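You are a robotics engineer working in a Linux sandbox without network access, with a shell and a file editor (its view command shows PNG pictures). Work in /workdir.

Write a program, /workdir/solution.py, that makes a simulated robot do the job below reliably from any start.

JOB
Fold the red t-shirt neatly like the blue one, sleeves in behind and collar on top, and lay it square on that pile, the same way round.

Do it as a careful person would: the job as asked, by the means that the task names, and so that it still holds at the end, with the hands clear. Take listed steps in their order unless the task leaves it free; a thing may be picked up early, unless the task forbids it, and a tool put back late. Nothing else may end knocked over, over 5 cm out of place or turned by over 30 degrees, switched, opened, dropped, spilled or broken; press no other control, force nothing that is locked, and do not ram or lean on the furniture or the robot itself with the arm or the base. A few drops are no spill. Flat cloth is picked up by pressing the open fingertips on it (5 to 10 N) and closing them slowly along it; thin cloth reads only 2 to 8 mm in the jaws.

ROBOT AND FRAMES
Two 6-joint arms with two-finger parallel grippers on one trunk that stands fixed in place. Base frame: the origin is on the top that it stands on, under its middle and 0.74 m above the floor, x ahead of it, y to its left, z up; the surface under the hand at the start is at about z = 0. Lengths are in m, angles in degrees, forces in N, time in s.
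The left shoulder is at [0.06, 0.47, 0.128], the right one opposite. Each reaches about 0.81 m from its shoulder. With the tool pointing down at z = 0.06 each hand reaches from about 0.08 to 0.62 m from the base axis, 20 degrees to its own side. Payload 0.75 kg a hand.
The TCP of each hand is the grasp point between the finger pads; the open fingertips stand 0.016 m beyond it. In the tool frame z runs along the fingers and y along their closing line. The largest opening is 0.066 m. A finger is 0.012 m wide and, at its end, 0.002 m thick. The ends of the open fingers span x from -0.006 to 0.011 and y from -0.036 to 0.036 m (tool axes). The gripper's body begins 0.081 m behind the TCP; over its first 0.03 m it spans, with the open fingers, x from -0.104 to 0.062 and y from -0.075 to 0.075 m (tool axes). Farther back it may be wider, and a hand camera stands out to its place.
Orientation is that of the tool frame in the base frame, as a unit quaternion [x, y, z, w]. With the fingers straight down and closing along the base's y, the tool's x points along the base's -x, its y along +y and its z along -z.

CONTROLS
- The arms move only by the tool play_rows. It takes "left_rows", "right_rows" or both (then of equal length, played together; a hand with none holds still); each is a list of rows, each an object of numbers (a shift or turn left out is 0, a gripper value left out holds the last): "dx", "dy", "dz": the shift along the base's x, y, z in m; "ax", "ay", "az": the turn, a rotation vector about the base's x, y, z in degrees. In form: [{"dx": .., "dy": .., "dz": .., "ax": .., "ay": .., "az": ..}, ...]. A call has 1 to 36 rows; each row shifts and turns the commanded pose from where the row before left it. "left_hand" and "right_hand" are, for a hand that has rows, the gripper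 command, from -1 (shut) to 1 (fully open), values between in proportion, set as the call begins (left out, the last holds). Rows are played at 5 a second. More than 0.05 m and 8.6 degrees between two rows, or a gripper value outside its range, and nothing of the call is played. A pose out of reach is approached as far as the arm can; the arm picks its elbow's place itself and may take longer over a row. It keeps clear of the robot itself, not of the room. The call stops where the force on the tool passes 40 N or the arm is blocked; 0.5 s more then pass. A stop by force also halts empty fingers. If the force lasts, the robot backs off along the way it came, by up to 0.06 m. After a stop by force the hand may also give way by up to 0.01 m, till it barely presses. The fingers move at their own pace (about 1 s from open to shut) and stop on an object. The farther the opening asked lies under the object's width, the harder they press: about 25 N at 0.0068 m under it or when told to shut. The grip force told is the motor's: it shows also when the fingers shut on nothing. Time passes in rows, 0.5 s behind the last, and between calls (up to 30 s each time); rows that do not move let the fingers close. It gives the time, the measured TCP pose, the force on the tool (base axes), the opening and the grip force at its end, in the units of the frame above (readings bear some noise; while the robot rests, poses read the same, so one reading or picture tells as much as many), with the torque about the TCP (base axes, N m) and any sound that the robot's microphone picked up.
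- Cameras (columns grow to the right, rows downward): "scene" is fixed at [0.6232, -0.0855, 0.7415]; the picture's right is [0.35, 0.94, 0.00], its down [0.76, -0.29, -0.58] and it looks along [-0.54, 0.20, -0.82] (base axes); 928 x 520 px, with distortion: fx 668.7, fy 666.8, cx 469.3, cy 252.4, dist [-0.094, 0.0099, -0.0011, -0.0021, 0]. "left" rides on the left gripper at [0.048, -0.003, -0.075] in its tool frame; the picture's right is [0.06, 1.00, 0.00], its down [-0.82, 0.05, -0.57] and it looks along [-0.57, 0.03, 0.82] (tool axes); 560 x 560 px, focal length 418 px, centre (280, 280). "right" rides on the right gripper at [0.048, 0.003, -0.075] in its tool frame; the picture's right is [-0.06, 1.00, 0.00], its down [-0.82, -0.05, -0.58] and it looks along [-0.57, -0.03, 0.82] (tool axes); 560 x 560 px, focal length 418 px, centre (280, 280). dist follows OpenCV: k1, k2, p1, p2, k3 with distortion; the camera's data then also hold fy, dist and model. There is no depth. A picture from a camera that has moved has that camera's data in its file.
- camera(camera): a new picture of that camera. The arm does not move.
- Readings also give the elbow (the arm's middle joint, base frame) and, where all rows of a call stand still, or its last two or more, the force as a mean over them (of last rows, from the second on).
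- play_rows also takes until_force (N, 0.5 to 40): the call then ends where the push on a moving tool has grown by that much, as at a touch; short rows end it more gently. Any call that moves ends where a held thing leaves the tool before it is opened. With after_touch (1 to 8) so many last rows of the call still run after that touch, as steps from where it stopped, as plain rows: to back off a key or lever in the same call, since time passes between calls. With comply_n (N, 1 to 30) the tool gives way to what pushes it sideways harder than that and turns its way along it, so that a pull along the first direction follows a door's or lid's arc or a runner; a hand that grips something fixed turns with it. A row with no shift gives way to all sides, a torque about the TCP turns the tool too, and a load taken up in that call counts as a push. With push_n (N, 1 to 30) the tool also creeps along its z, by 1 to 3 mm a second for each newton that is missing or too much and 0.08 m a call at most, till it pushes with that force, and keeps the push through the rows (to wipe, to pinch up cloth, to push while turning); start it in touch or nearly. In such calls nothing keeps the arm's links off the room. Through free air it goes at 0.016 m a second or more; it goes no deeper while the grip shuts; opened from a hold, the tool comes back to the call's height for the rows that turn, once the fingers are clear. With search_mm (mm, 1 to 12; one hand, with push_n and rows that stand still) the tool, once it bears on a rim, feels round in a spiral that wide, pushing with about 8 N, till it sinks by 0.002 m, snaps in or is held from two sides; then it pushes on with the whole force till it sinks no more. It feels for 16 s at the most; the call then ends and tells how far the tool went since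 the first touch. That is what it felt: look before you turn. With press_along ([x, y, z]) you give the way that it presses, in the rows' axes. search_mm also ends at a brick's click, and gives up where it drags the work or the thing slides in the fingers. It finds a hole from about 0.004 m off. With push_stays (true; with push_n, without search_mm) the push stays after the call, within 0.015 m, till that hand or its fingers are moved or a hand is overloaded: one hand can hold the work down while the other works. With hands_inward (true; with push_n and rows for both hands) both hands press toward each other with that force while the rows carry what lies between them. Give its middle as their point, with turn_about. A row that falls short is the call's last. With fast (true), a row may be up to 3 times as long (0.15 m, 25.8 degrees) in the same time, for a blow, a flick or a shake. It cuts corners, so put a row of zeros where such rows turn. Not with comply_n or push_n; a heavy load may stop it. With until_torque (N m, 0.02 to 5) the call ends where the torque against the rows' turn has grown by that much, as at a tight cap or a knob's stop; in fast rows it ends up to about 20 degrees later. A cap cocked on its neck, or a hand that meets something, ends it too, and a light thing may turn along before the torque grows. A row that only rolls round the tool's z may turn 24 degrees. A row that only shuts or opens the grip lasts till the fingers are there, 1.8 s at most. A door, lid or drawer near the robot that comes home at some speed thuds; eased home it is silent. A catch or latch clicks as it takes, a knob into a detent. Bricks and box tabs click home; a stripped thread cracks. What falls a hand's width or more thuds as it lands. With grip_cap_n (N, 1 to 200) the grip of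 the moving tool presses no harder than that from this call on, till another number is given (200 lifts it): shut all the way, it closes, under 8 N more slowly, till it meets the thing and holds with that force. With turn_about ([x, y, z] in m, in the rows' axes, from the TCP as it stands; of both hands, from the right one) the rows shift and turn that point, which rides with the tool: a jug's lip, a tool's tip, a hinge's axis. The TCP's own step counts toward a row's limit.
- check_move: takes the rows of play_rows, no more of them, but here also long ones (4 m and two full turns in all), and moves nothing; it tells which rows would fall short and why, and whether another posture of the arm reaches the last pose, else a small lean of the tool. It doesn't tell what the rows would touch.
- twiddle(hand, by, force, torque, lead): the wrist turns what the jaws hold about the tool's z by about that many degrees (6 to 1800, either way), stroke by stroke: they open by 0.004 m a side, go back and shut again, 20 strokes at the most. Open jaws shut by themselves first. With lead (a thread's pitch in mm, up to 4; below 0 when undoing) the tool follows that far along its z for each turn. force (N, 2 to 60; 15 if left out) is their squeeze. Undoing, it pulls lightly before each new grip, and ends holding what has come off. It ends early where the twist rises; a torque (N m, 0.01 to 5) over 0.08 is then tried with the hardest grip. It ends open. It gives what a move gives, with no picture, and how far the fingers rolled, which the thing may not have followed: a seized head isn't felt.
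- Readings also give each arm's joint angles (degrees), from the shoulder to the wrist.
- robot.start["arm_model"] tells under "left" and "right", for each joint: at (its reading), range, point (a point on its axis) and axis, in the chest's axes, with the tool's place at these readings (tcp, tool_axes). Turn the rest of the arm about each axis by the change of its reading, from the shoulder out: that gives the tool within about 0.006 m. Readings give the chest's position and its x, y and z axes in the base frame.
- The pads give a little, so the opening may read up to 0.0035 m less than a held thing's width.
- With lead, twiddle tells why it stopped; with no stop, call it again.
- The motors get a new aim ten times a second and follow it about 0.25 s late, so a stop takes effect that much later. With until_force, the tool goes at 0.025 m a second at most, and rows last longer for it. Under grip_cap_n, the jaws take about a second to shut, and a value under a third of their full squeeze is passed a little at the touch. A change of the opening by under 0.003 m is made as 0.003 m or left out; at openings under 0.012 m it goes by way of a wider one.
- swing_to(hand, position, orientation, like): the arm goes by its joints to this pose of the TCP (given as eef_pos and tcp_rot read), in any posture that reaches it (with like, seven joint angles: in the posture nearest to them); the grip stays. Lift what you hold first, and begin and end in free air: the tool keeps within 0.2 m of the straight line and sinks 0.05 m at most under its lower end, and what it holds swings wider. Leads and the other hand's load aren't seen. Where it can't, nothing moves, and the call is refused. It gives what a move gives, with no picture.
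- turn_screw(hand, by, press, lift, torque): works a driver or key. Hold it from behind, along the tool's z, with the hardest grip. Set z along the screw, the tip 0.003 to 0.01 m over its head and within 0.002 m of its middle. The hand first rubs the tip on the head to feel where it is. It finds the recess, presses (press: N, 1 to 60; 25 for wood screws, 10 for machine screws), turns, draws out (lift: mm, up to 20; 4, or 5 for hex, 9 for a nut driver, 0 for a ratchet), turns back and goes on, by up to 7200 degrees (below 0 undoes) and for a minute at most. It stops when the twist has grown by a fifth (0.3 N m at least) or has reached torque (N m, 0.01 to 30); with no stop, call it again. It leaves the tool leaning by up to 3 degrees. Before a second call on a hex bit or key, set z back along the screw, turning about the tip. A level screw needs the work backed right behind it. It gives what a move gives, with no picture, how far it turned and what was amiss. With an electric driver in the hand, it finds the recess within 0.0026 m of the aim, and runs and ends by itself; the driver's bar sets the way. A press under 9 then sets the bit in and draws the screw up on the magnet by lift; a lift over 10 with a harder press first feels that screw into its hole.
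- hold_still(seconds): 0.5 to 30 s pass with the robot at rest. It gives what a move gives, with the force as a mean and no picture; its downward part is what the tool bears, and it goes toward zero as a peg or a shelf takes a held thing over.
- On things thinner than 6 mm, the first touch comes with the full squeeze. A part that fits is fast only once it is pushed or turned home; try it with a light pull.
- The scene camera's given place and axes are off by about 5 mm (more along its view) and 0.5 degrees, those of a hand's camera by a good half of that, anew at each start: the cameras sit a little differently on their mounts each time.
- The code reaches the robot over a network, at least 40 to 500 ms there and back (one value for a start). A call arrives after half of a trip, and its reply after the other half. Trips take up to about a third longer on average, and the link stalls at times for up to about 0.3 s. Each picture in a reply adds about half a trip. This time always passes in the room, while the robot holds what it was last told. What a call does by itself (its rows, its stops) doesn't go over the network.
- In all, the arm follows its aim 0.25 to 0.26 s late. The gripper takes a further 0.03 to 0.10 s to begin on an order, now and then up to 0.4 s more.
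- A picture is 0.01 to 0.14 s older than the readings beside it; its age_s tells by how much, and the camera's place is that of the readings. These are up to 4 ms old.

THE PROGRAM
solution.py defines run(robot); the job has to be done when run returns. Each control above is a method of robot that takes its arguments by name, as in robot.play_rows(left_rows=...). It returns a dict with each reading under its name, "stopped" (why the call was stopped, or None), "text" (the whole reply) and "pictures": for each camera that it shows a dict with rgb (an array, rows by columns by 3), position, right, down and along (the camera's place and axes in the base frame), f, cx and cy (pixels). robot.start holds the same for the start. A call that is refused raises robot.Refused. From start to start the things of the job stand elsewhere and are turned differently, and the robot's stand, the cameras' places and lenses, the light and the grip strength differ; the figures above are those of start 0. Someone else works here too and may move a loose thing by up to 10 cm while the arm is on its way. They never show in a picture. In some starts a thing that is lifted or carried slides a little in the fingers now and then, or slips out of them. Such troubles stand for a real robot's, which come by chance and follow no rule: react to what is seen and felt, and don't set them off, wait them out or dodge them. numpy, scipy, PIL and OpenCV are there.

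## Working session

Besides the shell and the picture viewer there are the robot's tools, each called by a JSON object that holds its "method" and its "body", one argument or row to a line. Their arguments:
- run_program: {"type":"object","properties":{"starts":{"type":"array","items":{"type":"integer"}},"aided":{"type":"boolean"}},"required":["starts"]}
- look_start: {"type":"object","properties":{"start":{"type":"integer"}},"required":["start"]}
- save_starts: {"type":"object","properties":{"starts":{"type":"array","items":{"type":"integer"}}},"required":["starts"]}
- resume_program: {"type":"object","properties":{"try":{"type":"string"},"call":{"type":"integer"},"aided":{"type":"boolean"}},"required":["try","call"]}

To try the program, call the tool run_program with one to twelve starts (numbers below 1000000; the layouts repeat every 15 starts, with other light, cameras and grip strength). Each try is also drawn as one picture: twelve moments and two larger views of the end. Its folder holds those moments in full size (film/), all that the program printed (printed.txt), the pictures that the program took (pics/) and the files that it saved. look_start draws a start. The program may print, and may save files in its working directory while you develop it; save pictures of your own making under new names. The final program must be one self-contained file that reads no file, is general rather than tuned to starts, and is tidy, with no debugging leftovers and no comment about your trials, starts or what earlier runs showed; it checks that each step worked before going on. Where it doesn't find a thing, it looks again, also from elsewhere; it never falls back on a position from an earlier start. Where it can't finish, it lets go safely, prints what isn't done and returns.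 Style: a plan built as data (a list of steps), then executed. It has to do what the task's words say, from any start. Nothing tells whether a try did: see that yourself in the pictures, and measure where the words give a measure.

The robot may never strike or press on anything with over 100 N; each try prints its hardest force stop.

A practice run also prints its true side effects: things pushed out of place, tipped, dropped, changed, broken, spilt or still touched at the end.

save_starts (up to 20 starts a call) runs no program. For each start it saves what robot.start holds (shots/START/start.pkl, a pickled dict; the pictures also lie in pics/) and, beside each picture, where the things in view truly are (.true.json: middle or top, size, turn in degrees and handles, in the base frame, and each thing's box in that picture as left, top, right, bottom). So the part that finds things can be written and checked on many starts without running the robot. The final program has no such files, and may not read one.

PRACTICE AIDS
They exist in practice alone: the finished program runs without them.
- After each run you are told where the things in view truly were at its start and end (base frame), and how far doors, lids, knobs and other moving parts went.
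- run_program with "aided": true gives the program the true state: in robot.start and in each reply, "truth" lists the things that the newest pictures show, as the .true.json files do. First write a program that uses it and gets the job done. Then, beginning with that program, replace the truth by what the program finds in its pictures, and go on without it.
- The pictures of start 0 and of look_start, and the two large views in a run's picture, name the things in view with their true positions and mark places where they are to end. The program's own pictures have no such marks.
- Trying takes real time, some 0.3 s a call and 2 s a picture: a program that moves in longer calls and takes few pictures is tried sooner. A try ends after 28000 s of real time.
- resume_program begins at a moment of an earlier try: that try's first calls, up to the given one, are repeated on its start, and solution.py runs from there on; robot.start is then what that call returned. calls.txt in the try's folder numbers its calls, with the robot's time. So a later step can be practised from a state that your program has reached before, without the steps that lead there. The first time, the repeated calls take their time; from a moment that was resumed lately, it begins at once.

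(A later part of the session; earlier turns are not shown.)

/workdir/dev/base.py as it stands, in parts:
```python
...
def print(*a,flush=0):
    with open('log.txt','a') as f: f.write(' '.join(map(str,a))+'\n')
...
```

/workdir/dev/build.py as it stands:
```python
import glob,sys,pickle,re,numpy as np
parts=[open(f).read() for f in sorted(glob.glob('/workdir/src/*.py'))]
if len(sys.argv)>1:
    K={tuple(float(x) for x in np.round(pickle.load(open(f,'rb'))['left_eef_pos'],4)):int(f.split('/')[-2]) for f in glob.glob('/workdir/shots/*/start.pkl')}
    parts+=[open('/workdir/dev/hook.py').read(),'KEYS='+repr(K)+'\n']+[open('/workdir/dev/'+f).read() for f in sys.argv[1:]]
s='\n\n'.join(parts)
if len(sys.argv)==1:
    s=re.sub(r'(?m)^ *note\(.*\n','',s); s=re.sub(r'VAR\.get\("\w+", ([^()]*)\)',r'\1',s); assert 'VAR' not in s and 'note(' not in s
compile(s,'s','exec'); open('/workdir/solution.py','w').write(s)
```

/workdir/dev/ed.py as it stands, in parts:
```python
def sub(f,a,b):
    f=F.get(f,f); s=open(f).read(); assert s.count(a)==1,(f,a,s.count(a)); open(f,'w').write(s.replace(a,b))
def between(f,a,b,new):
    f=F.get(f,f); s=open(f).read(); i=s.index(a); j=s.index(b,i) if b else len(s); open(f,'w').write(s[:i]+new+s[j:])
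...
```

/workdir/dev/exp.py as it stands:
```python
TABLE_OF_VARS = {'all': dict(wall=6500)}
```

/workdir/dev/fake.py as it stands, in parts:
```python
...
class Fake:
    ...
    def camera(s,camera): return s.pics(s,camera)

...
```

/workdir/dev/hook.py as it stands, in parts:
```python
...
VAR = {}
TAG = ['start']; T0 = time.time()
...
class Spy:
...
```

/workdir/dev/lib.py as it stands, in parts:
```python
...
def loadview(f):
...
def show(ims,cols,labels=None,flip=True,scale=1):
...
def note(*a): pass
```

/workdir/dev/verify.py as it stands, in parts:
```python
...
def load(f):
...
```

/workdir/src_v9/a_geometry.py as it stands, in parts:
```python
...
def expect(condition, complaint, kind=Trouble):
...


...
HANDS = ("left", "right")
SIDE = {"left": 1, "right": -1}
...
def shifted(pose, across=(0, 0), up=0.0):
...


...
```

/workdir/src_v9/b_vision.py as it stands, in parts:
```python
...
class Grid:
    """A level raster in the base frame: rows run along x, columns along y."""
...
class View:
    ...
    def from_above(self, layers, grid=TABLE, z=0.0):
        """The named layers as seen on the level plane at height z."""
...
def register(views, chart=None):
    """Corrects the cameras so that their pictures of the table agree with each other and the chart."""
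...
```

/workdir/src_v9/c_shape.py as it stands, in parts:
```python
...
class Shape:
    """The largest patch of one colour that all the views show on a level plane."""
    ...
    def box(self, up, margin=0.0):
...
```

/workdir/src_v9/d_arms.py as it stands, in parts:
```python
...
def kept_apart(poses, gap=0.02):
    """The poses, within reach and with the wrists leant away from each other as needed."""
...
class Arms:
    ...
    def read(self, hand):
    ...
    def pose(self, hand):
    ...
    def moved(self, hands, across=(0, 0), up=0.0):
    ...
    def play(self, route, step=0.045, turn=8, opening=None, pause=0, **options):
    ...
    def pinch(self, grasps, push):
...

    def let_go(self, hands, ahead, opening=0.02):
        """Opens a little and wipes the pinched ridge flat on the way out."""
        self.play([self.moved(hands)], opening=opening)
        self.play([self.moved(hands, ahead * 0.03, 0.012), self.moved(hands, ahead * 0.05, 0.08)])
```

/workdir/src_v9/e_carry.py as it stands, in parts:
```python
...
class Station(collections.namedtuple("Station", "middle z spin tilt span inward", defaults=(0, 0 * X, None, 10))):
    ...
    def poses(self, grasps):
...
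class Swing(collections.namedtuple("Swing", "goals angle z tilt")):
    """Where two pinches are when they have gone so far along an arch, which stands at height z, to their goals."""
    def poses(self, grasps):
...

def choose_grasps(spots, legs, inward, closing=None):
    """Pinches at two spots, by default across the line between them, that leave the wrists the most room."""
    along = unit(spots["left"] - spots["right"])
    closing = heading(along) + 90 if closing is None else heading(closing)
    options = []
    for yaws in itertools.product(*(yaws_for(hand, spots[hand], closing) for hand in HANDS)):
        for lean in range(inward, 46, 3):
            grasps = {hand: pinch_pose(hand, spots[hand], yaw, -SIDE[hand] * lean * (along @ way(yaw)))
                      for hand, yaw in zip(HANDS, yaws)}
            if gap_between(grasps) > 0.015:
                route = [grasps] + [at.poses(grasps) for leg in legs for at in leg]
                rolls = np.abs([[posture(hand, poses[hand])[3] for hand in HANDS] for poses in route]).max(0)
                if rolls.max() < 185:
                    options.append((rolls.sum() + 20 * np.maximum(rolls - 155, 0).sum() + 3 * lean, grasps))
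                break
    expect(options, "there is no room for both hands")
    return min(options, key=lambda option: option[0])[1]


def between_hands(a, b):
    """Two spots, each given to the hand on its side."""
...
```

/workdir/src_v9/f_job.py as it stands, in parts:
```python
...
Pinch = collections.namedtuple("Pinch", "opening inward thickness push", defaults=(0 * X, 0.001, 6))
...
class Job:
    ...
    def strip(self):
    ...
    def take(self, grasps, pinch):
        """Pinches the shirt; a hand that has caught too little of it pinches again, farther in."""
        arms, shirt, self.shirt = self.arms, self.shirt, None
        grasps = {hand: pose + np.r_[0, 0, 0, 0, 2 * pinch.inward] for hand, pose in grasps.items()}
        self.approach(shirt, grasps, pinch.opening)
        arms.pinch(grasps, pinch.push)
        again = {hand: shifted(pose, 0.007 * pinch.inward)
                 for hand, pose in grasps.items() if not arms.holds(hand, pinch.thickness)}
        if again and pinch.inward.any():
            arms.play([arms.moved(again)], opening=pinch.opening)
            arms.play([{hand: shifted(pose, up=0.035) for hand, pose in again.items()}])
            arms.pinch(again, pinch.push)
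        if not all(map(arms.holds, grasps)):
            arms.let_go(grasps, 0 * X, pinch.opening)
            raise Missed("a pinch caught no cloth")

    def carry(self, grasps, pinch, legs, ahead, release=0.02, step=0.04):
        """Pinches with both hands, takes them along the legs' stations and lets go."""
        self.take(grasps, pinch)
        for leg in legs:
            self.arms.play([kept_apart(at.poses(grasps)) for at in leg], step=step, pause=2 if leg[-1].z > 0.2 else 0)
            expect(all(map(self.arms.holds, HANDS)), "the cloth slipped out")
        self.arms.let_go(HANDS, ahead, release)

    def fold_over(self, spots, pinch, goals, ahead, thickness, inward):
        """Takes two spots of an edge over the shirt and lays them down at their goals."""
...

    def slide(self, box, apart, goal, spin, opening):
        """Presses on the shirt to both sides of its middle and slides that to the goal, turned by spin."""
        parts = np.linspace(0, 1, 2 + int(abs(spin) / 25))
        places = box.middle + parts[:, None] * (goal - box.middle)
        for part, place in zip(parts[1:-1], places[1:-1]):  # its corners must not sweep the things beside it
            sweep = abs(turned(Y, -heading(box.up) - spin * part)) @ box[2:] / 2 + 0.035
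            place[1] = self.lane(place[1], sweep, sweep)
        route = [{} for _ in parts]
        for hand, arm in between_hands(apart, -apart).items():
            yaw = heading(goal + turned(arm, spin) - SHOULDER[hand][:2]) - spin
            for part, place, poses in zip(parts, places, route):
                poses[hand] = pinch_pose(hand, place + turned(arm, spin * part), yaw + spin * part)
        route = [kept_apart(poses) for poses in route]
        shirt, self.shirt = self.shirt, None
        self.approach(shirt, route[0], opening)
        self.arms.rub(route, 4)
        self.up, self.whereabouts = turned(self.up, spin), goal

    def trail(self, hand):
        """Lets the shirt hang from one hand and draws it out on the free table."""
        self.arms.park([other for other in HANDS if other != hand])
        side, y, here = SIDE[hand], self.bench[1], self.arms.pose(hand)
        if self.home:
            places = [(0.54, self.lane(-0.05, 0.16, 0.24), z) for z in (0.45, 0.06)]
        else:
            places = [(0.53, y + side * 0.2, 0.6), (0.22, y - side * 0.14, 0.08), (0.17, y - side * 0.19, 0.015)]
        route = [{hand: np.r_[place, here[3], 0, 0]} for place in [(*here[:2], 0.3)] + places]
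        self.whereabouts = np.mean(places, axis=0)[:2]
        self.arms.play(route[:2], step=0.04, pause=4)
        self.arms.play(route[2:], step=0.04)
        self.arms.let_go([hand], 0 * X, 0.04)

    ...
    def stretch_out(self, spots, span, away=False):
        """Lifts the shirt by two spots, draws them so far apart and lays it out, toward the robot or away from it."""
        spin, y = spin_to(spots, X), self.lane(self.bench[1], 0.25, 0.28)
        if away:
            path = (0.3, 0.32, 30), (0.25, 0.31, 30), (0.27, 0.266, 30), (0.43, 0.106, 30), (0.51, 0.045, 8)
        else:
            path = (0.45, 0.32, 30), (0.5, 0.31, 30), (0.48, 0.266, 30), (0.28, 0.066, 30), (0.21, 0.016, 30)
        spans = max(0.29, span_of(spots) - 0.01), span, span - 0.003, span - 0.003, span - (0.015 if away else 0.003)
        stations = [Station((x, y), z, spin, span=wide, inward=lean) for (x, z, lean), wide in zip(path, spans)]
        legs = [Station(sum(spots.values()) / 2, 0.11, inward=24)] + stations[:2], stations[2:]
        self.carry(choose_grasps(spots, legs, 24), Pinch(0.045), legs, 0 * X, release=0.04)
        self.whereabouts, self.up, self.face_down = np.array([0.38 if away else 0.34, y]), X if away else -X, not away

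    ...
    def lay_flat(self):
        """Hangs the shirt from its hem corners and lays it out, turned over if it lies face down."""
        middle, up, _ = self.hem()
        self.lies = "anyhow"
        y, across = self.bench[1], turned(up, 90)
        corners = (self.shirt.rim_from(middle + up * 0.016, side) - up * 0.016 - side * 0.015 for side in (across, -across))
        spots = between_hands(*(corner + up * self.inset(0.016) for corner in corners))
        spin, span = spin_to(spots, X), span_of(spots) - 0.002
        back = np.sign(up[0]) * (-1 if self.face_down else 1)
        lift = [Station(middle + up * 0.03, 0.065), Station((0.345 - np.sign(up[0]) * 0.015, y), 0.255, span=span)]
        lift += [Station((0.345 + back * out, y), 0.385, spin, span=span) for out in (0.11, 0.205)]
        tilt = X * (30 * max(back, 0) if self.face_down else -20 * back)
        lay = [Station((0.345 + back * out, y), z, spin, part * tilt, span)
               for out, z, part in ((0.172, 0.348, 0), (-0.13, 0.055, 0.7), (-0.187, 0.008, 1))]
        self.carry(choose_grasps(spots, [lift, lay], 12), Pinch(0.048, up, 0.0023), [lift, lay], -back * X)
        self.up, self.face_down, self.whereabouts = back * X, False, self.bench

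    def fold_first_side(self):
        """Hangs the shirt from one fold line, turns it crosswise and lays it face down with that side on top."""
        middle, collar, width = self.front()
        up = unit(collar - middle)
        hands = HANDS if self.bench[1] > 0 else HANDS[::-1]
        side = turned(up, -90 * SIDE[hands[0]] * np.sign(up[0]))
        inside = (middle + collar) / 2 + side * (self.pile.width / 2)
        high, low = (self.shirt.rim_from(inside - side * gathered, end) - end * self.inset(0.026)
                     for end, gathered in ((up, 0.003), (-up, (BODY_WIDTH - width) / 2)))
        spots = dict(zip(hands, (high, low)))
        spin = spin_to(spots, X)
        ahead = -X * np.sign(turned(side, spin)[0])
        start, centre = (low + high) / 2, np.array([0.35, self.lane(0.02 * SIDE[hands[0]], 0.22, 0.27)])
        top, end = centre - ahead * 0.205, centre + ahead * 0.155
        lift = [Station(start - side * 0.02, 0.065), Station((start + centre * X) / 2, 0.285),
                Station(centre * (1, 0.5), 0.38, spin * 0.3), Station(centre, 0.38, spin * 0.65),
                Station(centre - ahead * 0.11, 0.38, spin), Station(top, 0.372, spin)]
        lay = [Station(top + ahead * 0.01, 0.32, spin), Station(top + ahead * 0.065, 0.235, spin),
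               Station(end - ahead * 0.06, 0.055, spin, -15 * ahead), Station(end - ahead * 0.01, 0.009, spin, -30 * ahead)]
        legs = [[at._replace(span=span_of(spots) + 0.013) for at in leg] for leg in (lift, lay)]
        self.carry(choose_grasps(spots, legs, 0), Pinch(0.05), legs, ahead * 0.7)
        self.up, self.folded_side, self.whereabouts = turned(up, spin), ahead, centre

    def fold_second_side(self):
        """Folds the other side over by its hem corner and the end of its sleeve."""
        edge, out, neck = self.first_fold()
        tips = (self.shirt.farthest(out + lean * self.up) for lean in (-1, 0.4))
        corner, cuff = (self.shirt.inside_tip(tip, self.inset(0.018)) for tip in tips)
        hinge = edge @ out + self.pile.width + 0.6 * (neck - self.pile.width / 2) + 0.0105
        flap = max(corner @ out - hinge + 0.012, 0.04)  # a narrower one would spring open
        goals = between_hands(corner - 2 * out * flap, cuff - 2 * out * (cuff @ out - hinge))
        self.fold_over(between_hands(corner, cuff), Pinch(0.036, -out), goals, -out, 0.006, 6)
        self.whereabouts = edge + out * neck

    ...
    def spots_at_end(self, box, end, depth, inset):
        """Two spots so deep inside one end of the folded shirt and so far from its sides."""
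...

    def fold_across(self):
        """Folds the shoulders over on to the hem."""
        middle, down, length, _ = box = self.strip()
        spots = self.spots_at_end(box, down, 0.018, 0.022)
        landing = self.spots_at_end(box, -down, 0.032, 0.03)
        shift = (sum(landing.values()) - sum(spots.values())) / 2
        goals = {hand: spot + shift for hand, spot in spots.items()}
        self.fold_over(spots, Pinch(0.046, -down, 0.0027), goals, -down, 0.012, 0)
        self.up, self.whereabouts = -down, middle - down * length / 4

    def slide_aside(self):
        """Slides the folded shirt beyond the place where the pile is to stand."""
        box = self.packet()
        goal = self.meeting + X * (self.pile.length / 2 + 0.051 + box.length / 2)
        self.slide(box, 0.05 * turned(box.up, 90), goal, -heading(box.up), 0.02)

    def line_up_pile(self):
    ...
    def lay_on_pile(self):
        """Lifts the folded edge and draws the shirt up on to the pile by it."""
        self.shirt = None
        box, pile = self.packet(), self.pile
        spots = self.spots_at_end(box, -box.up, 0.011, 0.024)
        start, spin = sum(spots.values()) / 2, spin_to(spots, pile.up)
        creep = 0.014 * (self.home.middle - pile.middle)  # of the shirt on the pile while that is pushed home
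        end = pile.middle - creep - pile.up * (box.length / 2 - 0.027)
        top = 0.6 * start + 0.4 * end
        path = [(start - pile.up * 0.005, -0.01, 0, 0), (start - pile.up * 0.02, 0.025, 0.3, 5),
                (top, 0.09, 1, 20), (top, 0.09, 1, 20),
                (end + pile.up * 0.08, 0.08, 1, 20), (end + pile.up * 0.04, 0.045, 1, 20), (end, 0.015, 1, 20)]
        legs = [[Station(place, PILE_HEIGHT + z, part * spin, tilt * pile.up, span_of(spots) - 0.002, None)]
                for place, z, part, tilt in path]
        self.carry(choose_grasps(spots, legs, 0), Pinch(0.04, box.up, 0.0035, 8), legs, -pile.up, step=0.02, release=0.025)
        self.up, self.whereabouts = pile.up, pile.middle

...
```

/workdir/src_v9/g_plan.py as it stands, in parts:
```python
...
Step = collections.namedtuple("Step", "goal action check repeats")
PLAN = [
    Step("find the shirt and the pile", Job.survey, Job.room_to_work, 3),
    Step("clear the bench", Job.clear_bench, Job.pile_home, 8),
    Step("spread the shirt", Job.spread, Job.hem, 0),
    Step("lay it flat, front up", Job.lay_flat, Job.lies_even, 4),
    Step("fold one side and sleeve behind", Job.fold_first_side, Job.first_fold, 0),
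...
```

View /workdir/pics/m.png

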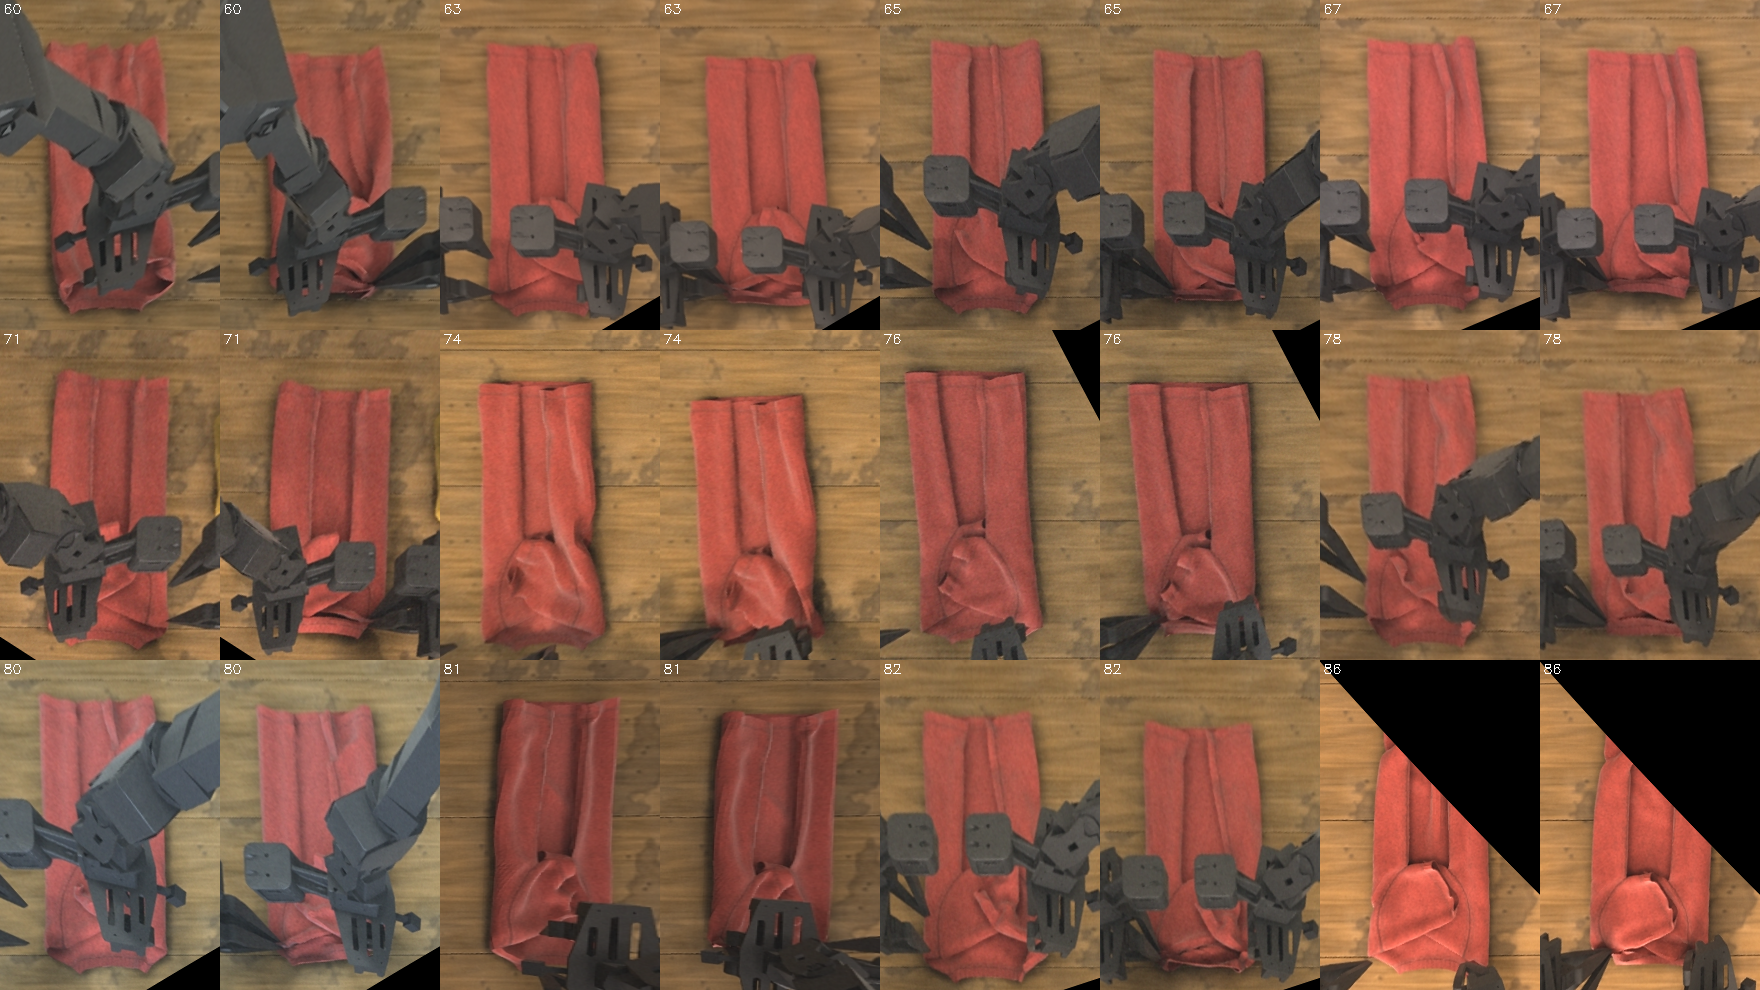

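```bash
cd /workdir/dev; cat > land.py <<'E'
from lib import *
ims=[];lab=[]
run=int(sys.argv[1])
for s in sys.argv[2].split(','):
    D=f'/workdir/runs/{run:03d}_start{s}'
    V=[loadview(f) for f in sorted(glob.glob(D+'/shot_*_scene_foldacross.pkl'))]
    k=[i for i,v in enumerate(V) if v.last['left_width']<.012][-1]
    W=[loadview(sorted(glob.glob(D+f'/shot_*_{h}_foldacross.pkl'))[-1]) for h in HANDS]; register(W)
    c=Shape(W,'red',.012).middle
    g=Grid(c-.14,c+.14,.28/300)
    for i in (k,k+1,k+2): ims.append(V[i].from_above(('rgb',),g,.012)[0]*1.35); lab.append(D[-2:])
    A=[v.from_above(('rgb',),g,.012)[0] for v in W]; ims.append(np.where((g.xy[...,1]>c[1])[...,None],A[0],A[1])*1.35); lab.append('top')
show(ims,8 if len(ims)>24 else 4,lab,scale=.8 if len(ims)>24 else 1)
E
python3 land.py 25 78,80,82,65,67,63,74,76,71,86
```

```text
(no output)
```

View /workdir/pics/m.png

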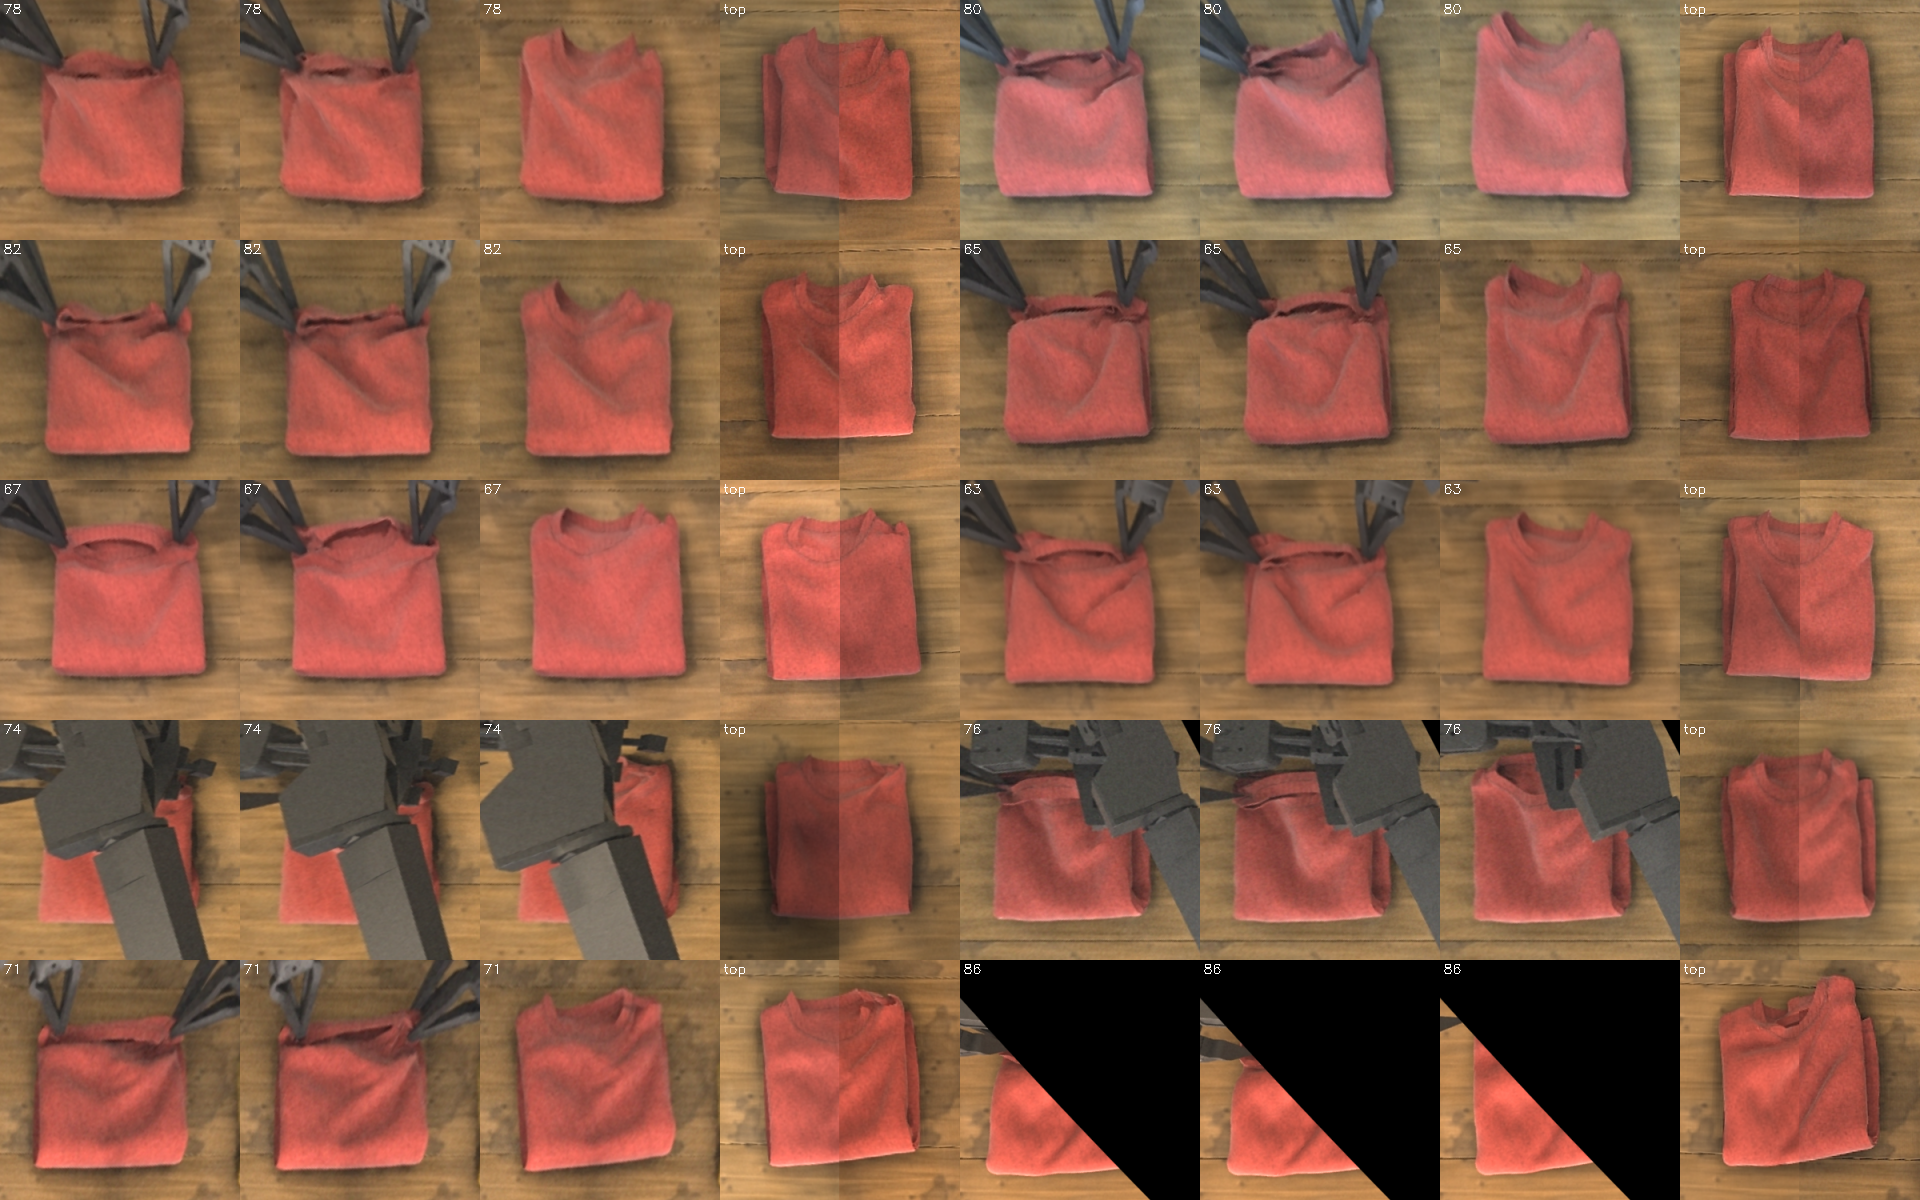

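```bash
cd /workdir/dev; cat > vis.py <<'E'
from lib import *
from verify import load
seen={}
for D in sorted(glob.glob('/workdir/runs/02[0-4]_*')): seen[int(D.split('start')[1].split('_')[0])]=D
o=[]
for s,D in sorted(seen.items()):
    f=sorted(glob.glob(D+'/pics/*_scene.json'))
    if len(f)<2: continue
    v=load(f[1]); y={3:-.08,5:-.08,7:-.08,11:.07,6:0,0:0}.get(s%15,-.03)
    g=Grid((.42,y-.11),(.53,y+.11),.004); r,w,c=v.from_above(('red','wood','clear'),g)
    o.append('%d:%.2f/%.2f'%(s,(r|w).mean(),c.mean()))
print(' '.join(o))
E
python3 vis.py; sed -n 110,125p ../src/b_vision.py
```

```text
15:0.62/0.65 16:0.99/1.00 17:1.00/1.00 18:0.99/1.00 19:0.98/1.00 20:0.99/1.00 21:0.99/1.00 22:0.99/1.00 23:0.99/1.00 24:1.00/1.00 25:0.98/1.00 26:0.99/1.00 27:0.86/0.86 28:0.99/1.00 29:1.00/1.00 41:0.99/1.00 60:0.98/1.00 61:0.99/1.00 62:1.00/1.00 63:1.00/1.00 64:0.96/1.00 65:1.00/1.00 66:0.99/1.00 67:1.00/1.00 68:0.99/1.00 69:1.00/1.00 70:0.98/1.00 71:0.99/1.00 72:1.00/1.00 73:0.99/1.00 74:1.00/1.00 76:1.00/1.00 78:0.99/1.00 79:0.97/1.00 80:1.00/1.00 81:0.99/1.00 82:1.00/1.00 83:0.79/1.00 84:0.33/1.00 86:0.17/0.17
        images = []
        for layer in (getattr(self, name) for name in layers):
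            image = cv2.remap(layer.astype(np.float32), where, None, cv2.INTER_LINEAR)
            images.append(image > 0.5 if layer.dtype == bool else image)
        return images

    def grain(self):
        """The pattern of the bare table top, zero elsewhere."""
        light, wood = self.from_above(("light", "wood"))
        wood = morph(morph(wood, cv2.MORPH_CLOSE, 2), cv2.MORPH_ERODE, 5)
        return np.tanh((blur_within(light, wood, 1.2) - blur_within(light, wood, 6)) / 0.08) * wood


def matches(a, b, search, size):
    """Places that show the same patch of table in two grain pictures."""
    a, b = (np.pad(image, search) for image in (a, b))
```

```bash
cd /workdir; cat > /tmp/e.py <<'E'
exec(open('dev/ed.py').read())
sub('b','''

def matches(a, b, search, size):''','''
    def drift(self, later, place):
        """The least shift of the red cloth around a place that explains a later view of the same camera."""
        old, new = (np.subtract(*view.from_above(("red", "wood"), Grid(place - r, place + r, 0.001)), dtype=np.float32)
                    for view, r in ((self, 0.13), (later, 0.16)))
        misfit = cv2.matchTemplate(abs(new), abs(old), cv2.TM_CCORR) - cv2.matchTemplate(new, old, cv2.TM_CCORR)
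        shifts = Grid((-0.03, -0.03), (0.031, 0.031), 0.001).xy.reshape(-1, 2)
        return shifts[np.argmin(misfit.ravel() + 2000 * np.linalg.norm(shifts, axis=1))]


def matches(a, b, search, size):''')
sub('d','''    def let_go(self, hands, ahead, opening=0.02):
        """Opens a little and wipes the pinched ridge flat on the way out."""
        self.play([self.moved(hands)], opening=opening)
        self.play([self.moved(hands, ahead * 0.03, 0.012), self.moved(hands, ahead * 0.05, 0.08)])''','''    def let_go(self, hands, ahead=0 * X, opening=0.02, splay=0.0):
        """Opens a little and wipes the pinched ridge flat on the way out: ahead, and by splay to each hand's side."""
        self.play([self.moved(hands)], opening=opening)
        self.play([{hand: shifted(self.pose(hand), (ahead + splay * SIDE[hand] * Y) * out, up) for hand in hands}
                   for out, up in ((0.03, 0.012), (0.05, 0.08))])''')
sub('e','''def choose_grasps(''','''def arch(goals, thickness):
    """The legs that take two pinches up and over to their goals, on top of cloth so thick."""
    return [[Swing(goals, angle, 0.004 + thickness * angle / 180, tilt) for angle, tilt in leg]
            for leg in (((25, 0), (50, 0), (80, 0)), ((110, 10), (135, 20), (160, 25), (180, 25)))]


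def choose_grasps(''')
between('f','    def carry(self, grasps','    def slide(self, box','''    def carry(self, grasps, legs, step=0.04):
        """Takes both hands with what they have pinched along the legs' stations."""
        for leg in legs:
            self.arms.play([kept_apart(at.poses(grasps)) for at in leg], step=step, pause=2 if leg[-1].z > 0.2 else 0)
            expect(all(map(self.arms.holds, HANDS)), "the cloth slipped out")

''')
sub('f','arms.let_go(grasps, 0 * X, pinch.opening)','arms.let_go(grasps, opening=pinch.opening)')
sub('f','self.arms.let_go([hand], 0 * X, 0.04)','self.arms.let_go([hand], opening=0.04)')
sub('f','''        self.carry(choose_grasps(spots, legs, 24), Pinch(0.045), legs, 0 * X, release=0.04)
''','''        grasps = choose_grasps(spots, legs, 24)
        self.take(grasps, Pinch(0.045))
        self.carry(grasps, legs)
        self.arms.let_go(HANDS, opening=0.04)
''')
sub('f','''        self.carry(choose_grasps(spots, [lift, lay], 12), Pinch(0.048, up, 0.0023), [lift, lay], -back * X)
''','''        grasps = choose_grasps(spots, [lift, lay], 12)
        self.take(grasps, Pinch(0.048, up, 0.0023))
        self.carry(grasps, [lift, lay])
        self.arms.let_go(HANDS, -back * X)
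''')
sub('f','''        self.carry(choose_grasps(spots, legs, 0), Pinch(0.05), legs, ahead * 0.7)
''','''        grasps = choose_grasps(spots, legs, 0)
        self.take(grasps, Pinch(0.05))
        self.carry(grasps, legs)
        self.arms.let_go(HANDS, ahead * 0.7)
''')
sub('f','''        goals = between_hands(corner - 2 * out * flap, cuff - 2 * out * (cuff @ out - hinge))
        self.fold_over(between_hands(corner, cuff), Pinch(0.036, -out), goals, -out, 0.006, 6)
''','''        legs = arch(between_hands(corner - 2 * out * flap, cuff - 2 * out * (cuff @ out - hinge)), 0.006)
        grasps = choose_grasps(between_hands(corner, cuff), legs, 6, -out)
        self.take(grasps, Pinch(0.036, -out))
        self.carry(grasps, legs, step=0.032)
        self.arms.let_go(HANDS, -out)
''')
between('f','    def fold_across(self)','    def slide_aside(self)','''    def fold_across(self):
        """Folds the shoulders over on to the hem, which swings a little aside as they are pinched."""
        middle, down, length, _ = box = self.strip()
        spots = self.spots_at_end(box, down, 0.018, 0.022)
        hem = sum(self.spots_at_end(box, -down, 0.032, 0.03).values()) / 2
        half = (spots["left"] - spots["right"]) / 2 + VAR.get("wide", 0.004) * Y
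        goals = {hand: hem + SIDE[hand] * half - VAR.get("ff", 0) * hem * Y for hand in HANDS}
        grasps, before = choose_grasps(spots, arch(goals, 0.012), 0, -down), self.arms.view("scene")
        self.take(grasps, Pinch(0.046, -down, 0.0027))
        aside = np.clip(before.drift(self.arms.view("scene"), hem) * Y, -0.018, 0.018)
        note("aside", aside)
        self.carry(grasps, arch({hand: goal + aside for hand, goal in goals.items()}, VAR.get("thick", 0.012)), step=0.032)
        self.arms.let_go(HANDS, -down * VAR.get("wipe", 1), VAR.get("rel", 0.02), splay=VAR.get("splay", 0.35))
        self.up, self.whereabouts = -down, middle - down * length / 4

''')
sub('f','''        self.carry(choose_grasps(spots, legs, 0), Pinch(0.04, box.up, 0.0035, 8), legs, -pile.up, step=0.02, release=0.025)
''','''        grasps = choose_grasps(spots, legs, 0)
        self.take(grasps, Pinch(0.04, box.up, 0.0035, 8))
        self.carry(grasps, legs, step=0.02)
        self.arms.let_go(HANDS, -pile.up, opening=0.025)
''')
E
python3 /tmp/e.py; grep -n "def slide\b\|def slide(\|def slide_aside\|def carry\|def fold_across" src/f_job.py
cat > dev/exp3.py <<'E'
B=dict(splay=.7,wipe=.8,rel=.026)
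TABLE_OF_VARS = {'all': dict(wall=2400), 63:B,65:B,67:B,71:B,26:B,60:B}
_pr = Spy.play_rows
def _play(s, **k):
    r = _pr(s, **k)
    if TAG[0] in ('foldacross',) and max(r['left_eef_pos'][2], r['right_eef_pos'][2]) < .2: s.camera('scene')
    return r
Spy.play_rows = _play
def _stop(job): raise Enough
PLAN[8] = Step('x', _stop, None, 0)
E
ls shots; python3 dev/build.py exp.py; python3 dev/fake.py 18 26 2>&1 | tail -5; cd dev; python3 - <<'E'
from lib import *
for D in sorted(glob.glob(f'/workdir/runs/025_*')):
    V=[loadview(f) for f in sorted(glob.glob(D+'/shot_*_scene_foldacross.pkl'))]
    k=[i for i,v in enumerate(V) if v.last['left_width']<.012][0]
    y=(V[k].last['left_eef_pos'][1]+V[k].last['right_eef_pos'][1])/2; c=np.array([.478,y]); t=time.time()
    print(D[-2:],V[0].drift(V[k],c),V[1].drift(V[k],c),round(time.time()-t,2))
E
```

```text
243:    def carry(self, grasps, legs, step=0.04):
249:    def slide(self, box, apart, goal, spin, opening):
464:    def fold_across(self):
479:    def slide_aside(self):
0
1
10
11
12
13
14
15
16
17
18
19
2
20
21
22
23
24
25
26
27
28
29
3
4
41
5
6
7
8
9
start 18
CRASH AttributeError("'FV' object has no attribute 'drift'")
start 26
CRASH AttributeError("'FV' object has no attribute 'drift'")
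60 [0. 0.] [-0.013 -0.005] 0.04
63 [-0.017  0.001] [-0.017  0.   ] 0.03
65 [-0.015 -0.002] [-0.015 -0.002] 0.03
67 [-0.015 -0.001] [-0.014 -0.001] 0.03
71 [-0.016 -0.002] [-0.016 -0.002] 0.03
74 [-0.022  0.009] [-0.022  0.009] 0.03
76 [-0.017 -0.006] [-0.017 -0.006] 0.03
78 [-0.021  0.004] [-0.021  0.005] 0.03
80 [-0.004  0.003] [-0.016  0.002] 0.03
81 [-0.018  0.001] [-0.018  0.001] 0.03
82 [-0.015  0.   ] [-0.016  0.   ] 0.03
86 [-0.016  0.   ] [-0.016  0.   ] 0.03
```

{"method": "save_starts", "body": {
  "starts": [60,63,65,67,71]
}}

```text
shots/60: start.pkl, pics/000_scene.true.json, pics/000_right.true.json, pics/000_left.true.json
shots/63: start.pkl, pics/000_scene.true.json, pics/000_right.true.json, pics/000_left.true.json
shots/65: start.pkl, pics/000_scene.true.json, pics/000_right.true.json, pics/000_left.true.json
shots/67: start.pkl, pics/000_scene.true.json, pics/000_right.true.json, pics/000_left.true.json
shots/71: start.pkl, pics/000_scene.true.json, pics/000_right.true.json, pics/000_left.true.json
```

```bash
cd /workdir; sed -i 's/misfit.ravel() + 2000 \*/misfit.ravel() + 600 */' src/b_vision.py; grep -n "class FV" -A4 dev/fake.py
```

```text
26:class FV:
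27-    def __init__(s,P): s.P=P
28-    def from_above(s,layers,grid=TABLE,z=0):
29-        def m(p): return cv2.fillPoly(np.zeros(grid.shape,np.uint8),[np.round((np.array(p)-grid.low)/grid.cell).astype(np.int32)[:,::-1]],1)>0
30-        L=dict(red=m(s.P['red']),blue=m(s.P['blue']),clear=np.ones(grid.shape,bool)); L['wood']=~L['blue']&(grid.xy[...,1]<YP[st]+.715)
```

```bash
cd /workdir; sed -i '27a\    def drift(s,o,p): return np.array([-.016,.004])' dev/fake.py; python3 dev/build.py exp.py; python3 dev/fake.py 18 26 2>&1 | tail -5;  python3 dev/build.py exp3.py
```

```text
start 18
start 26
```

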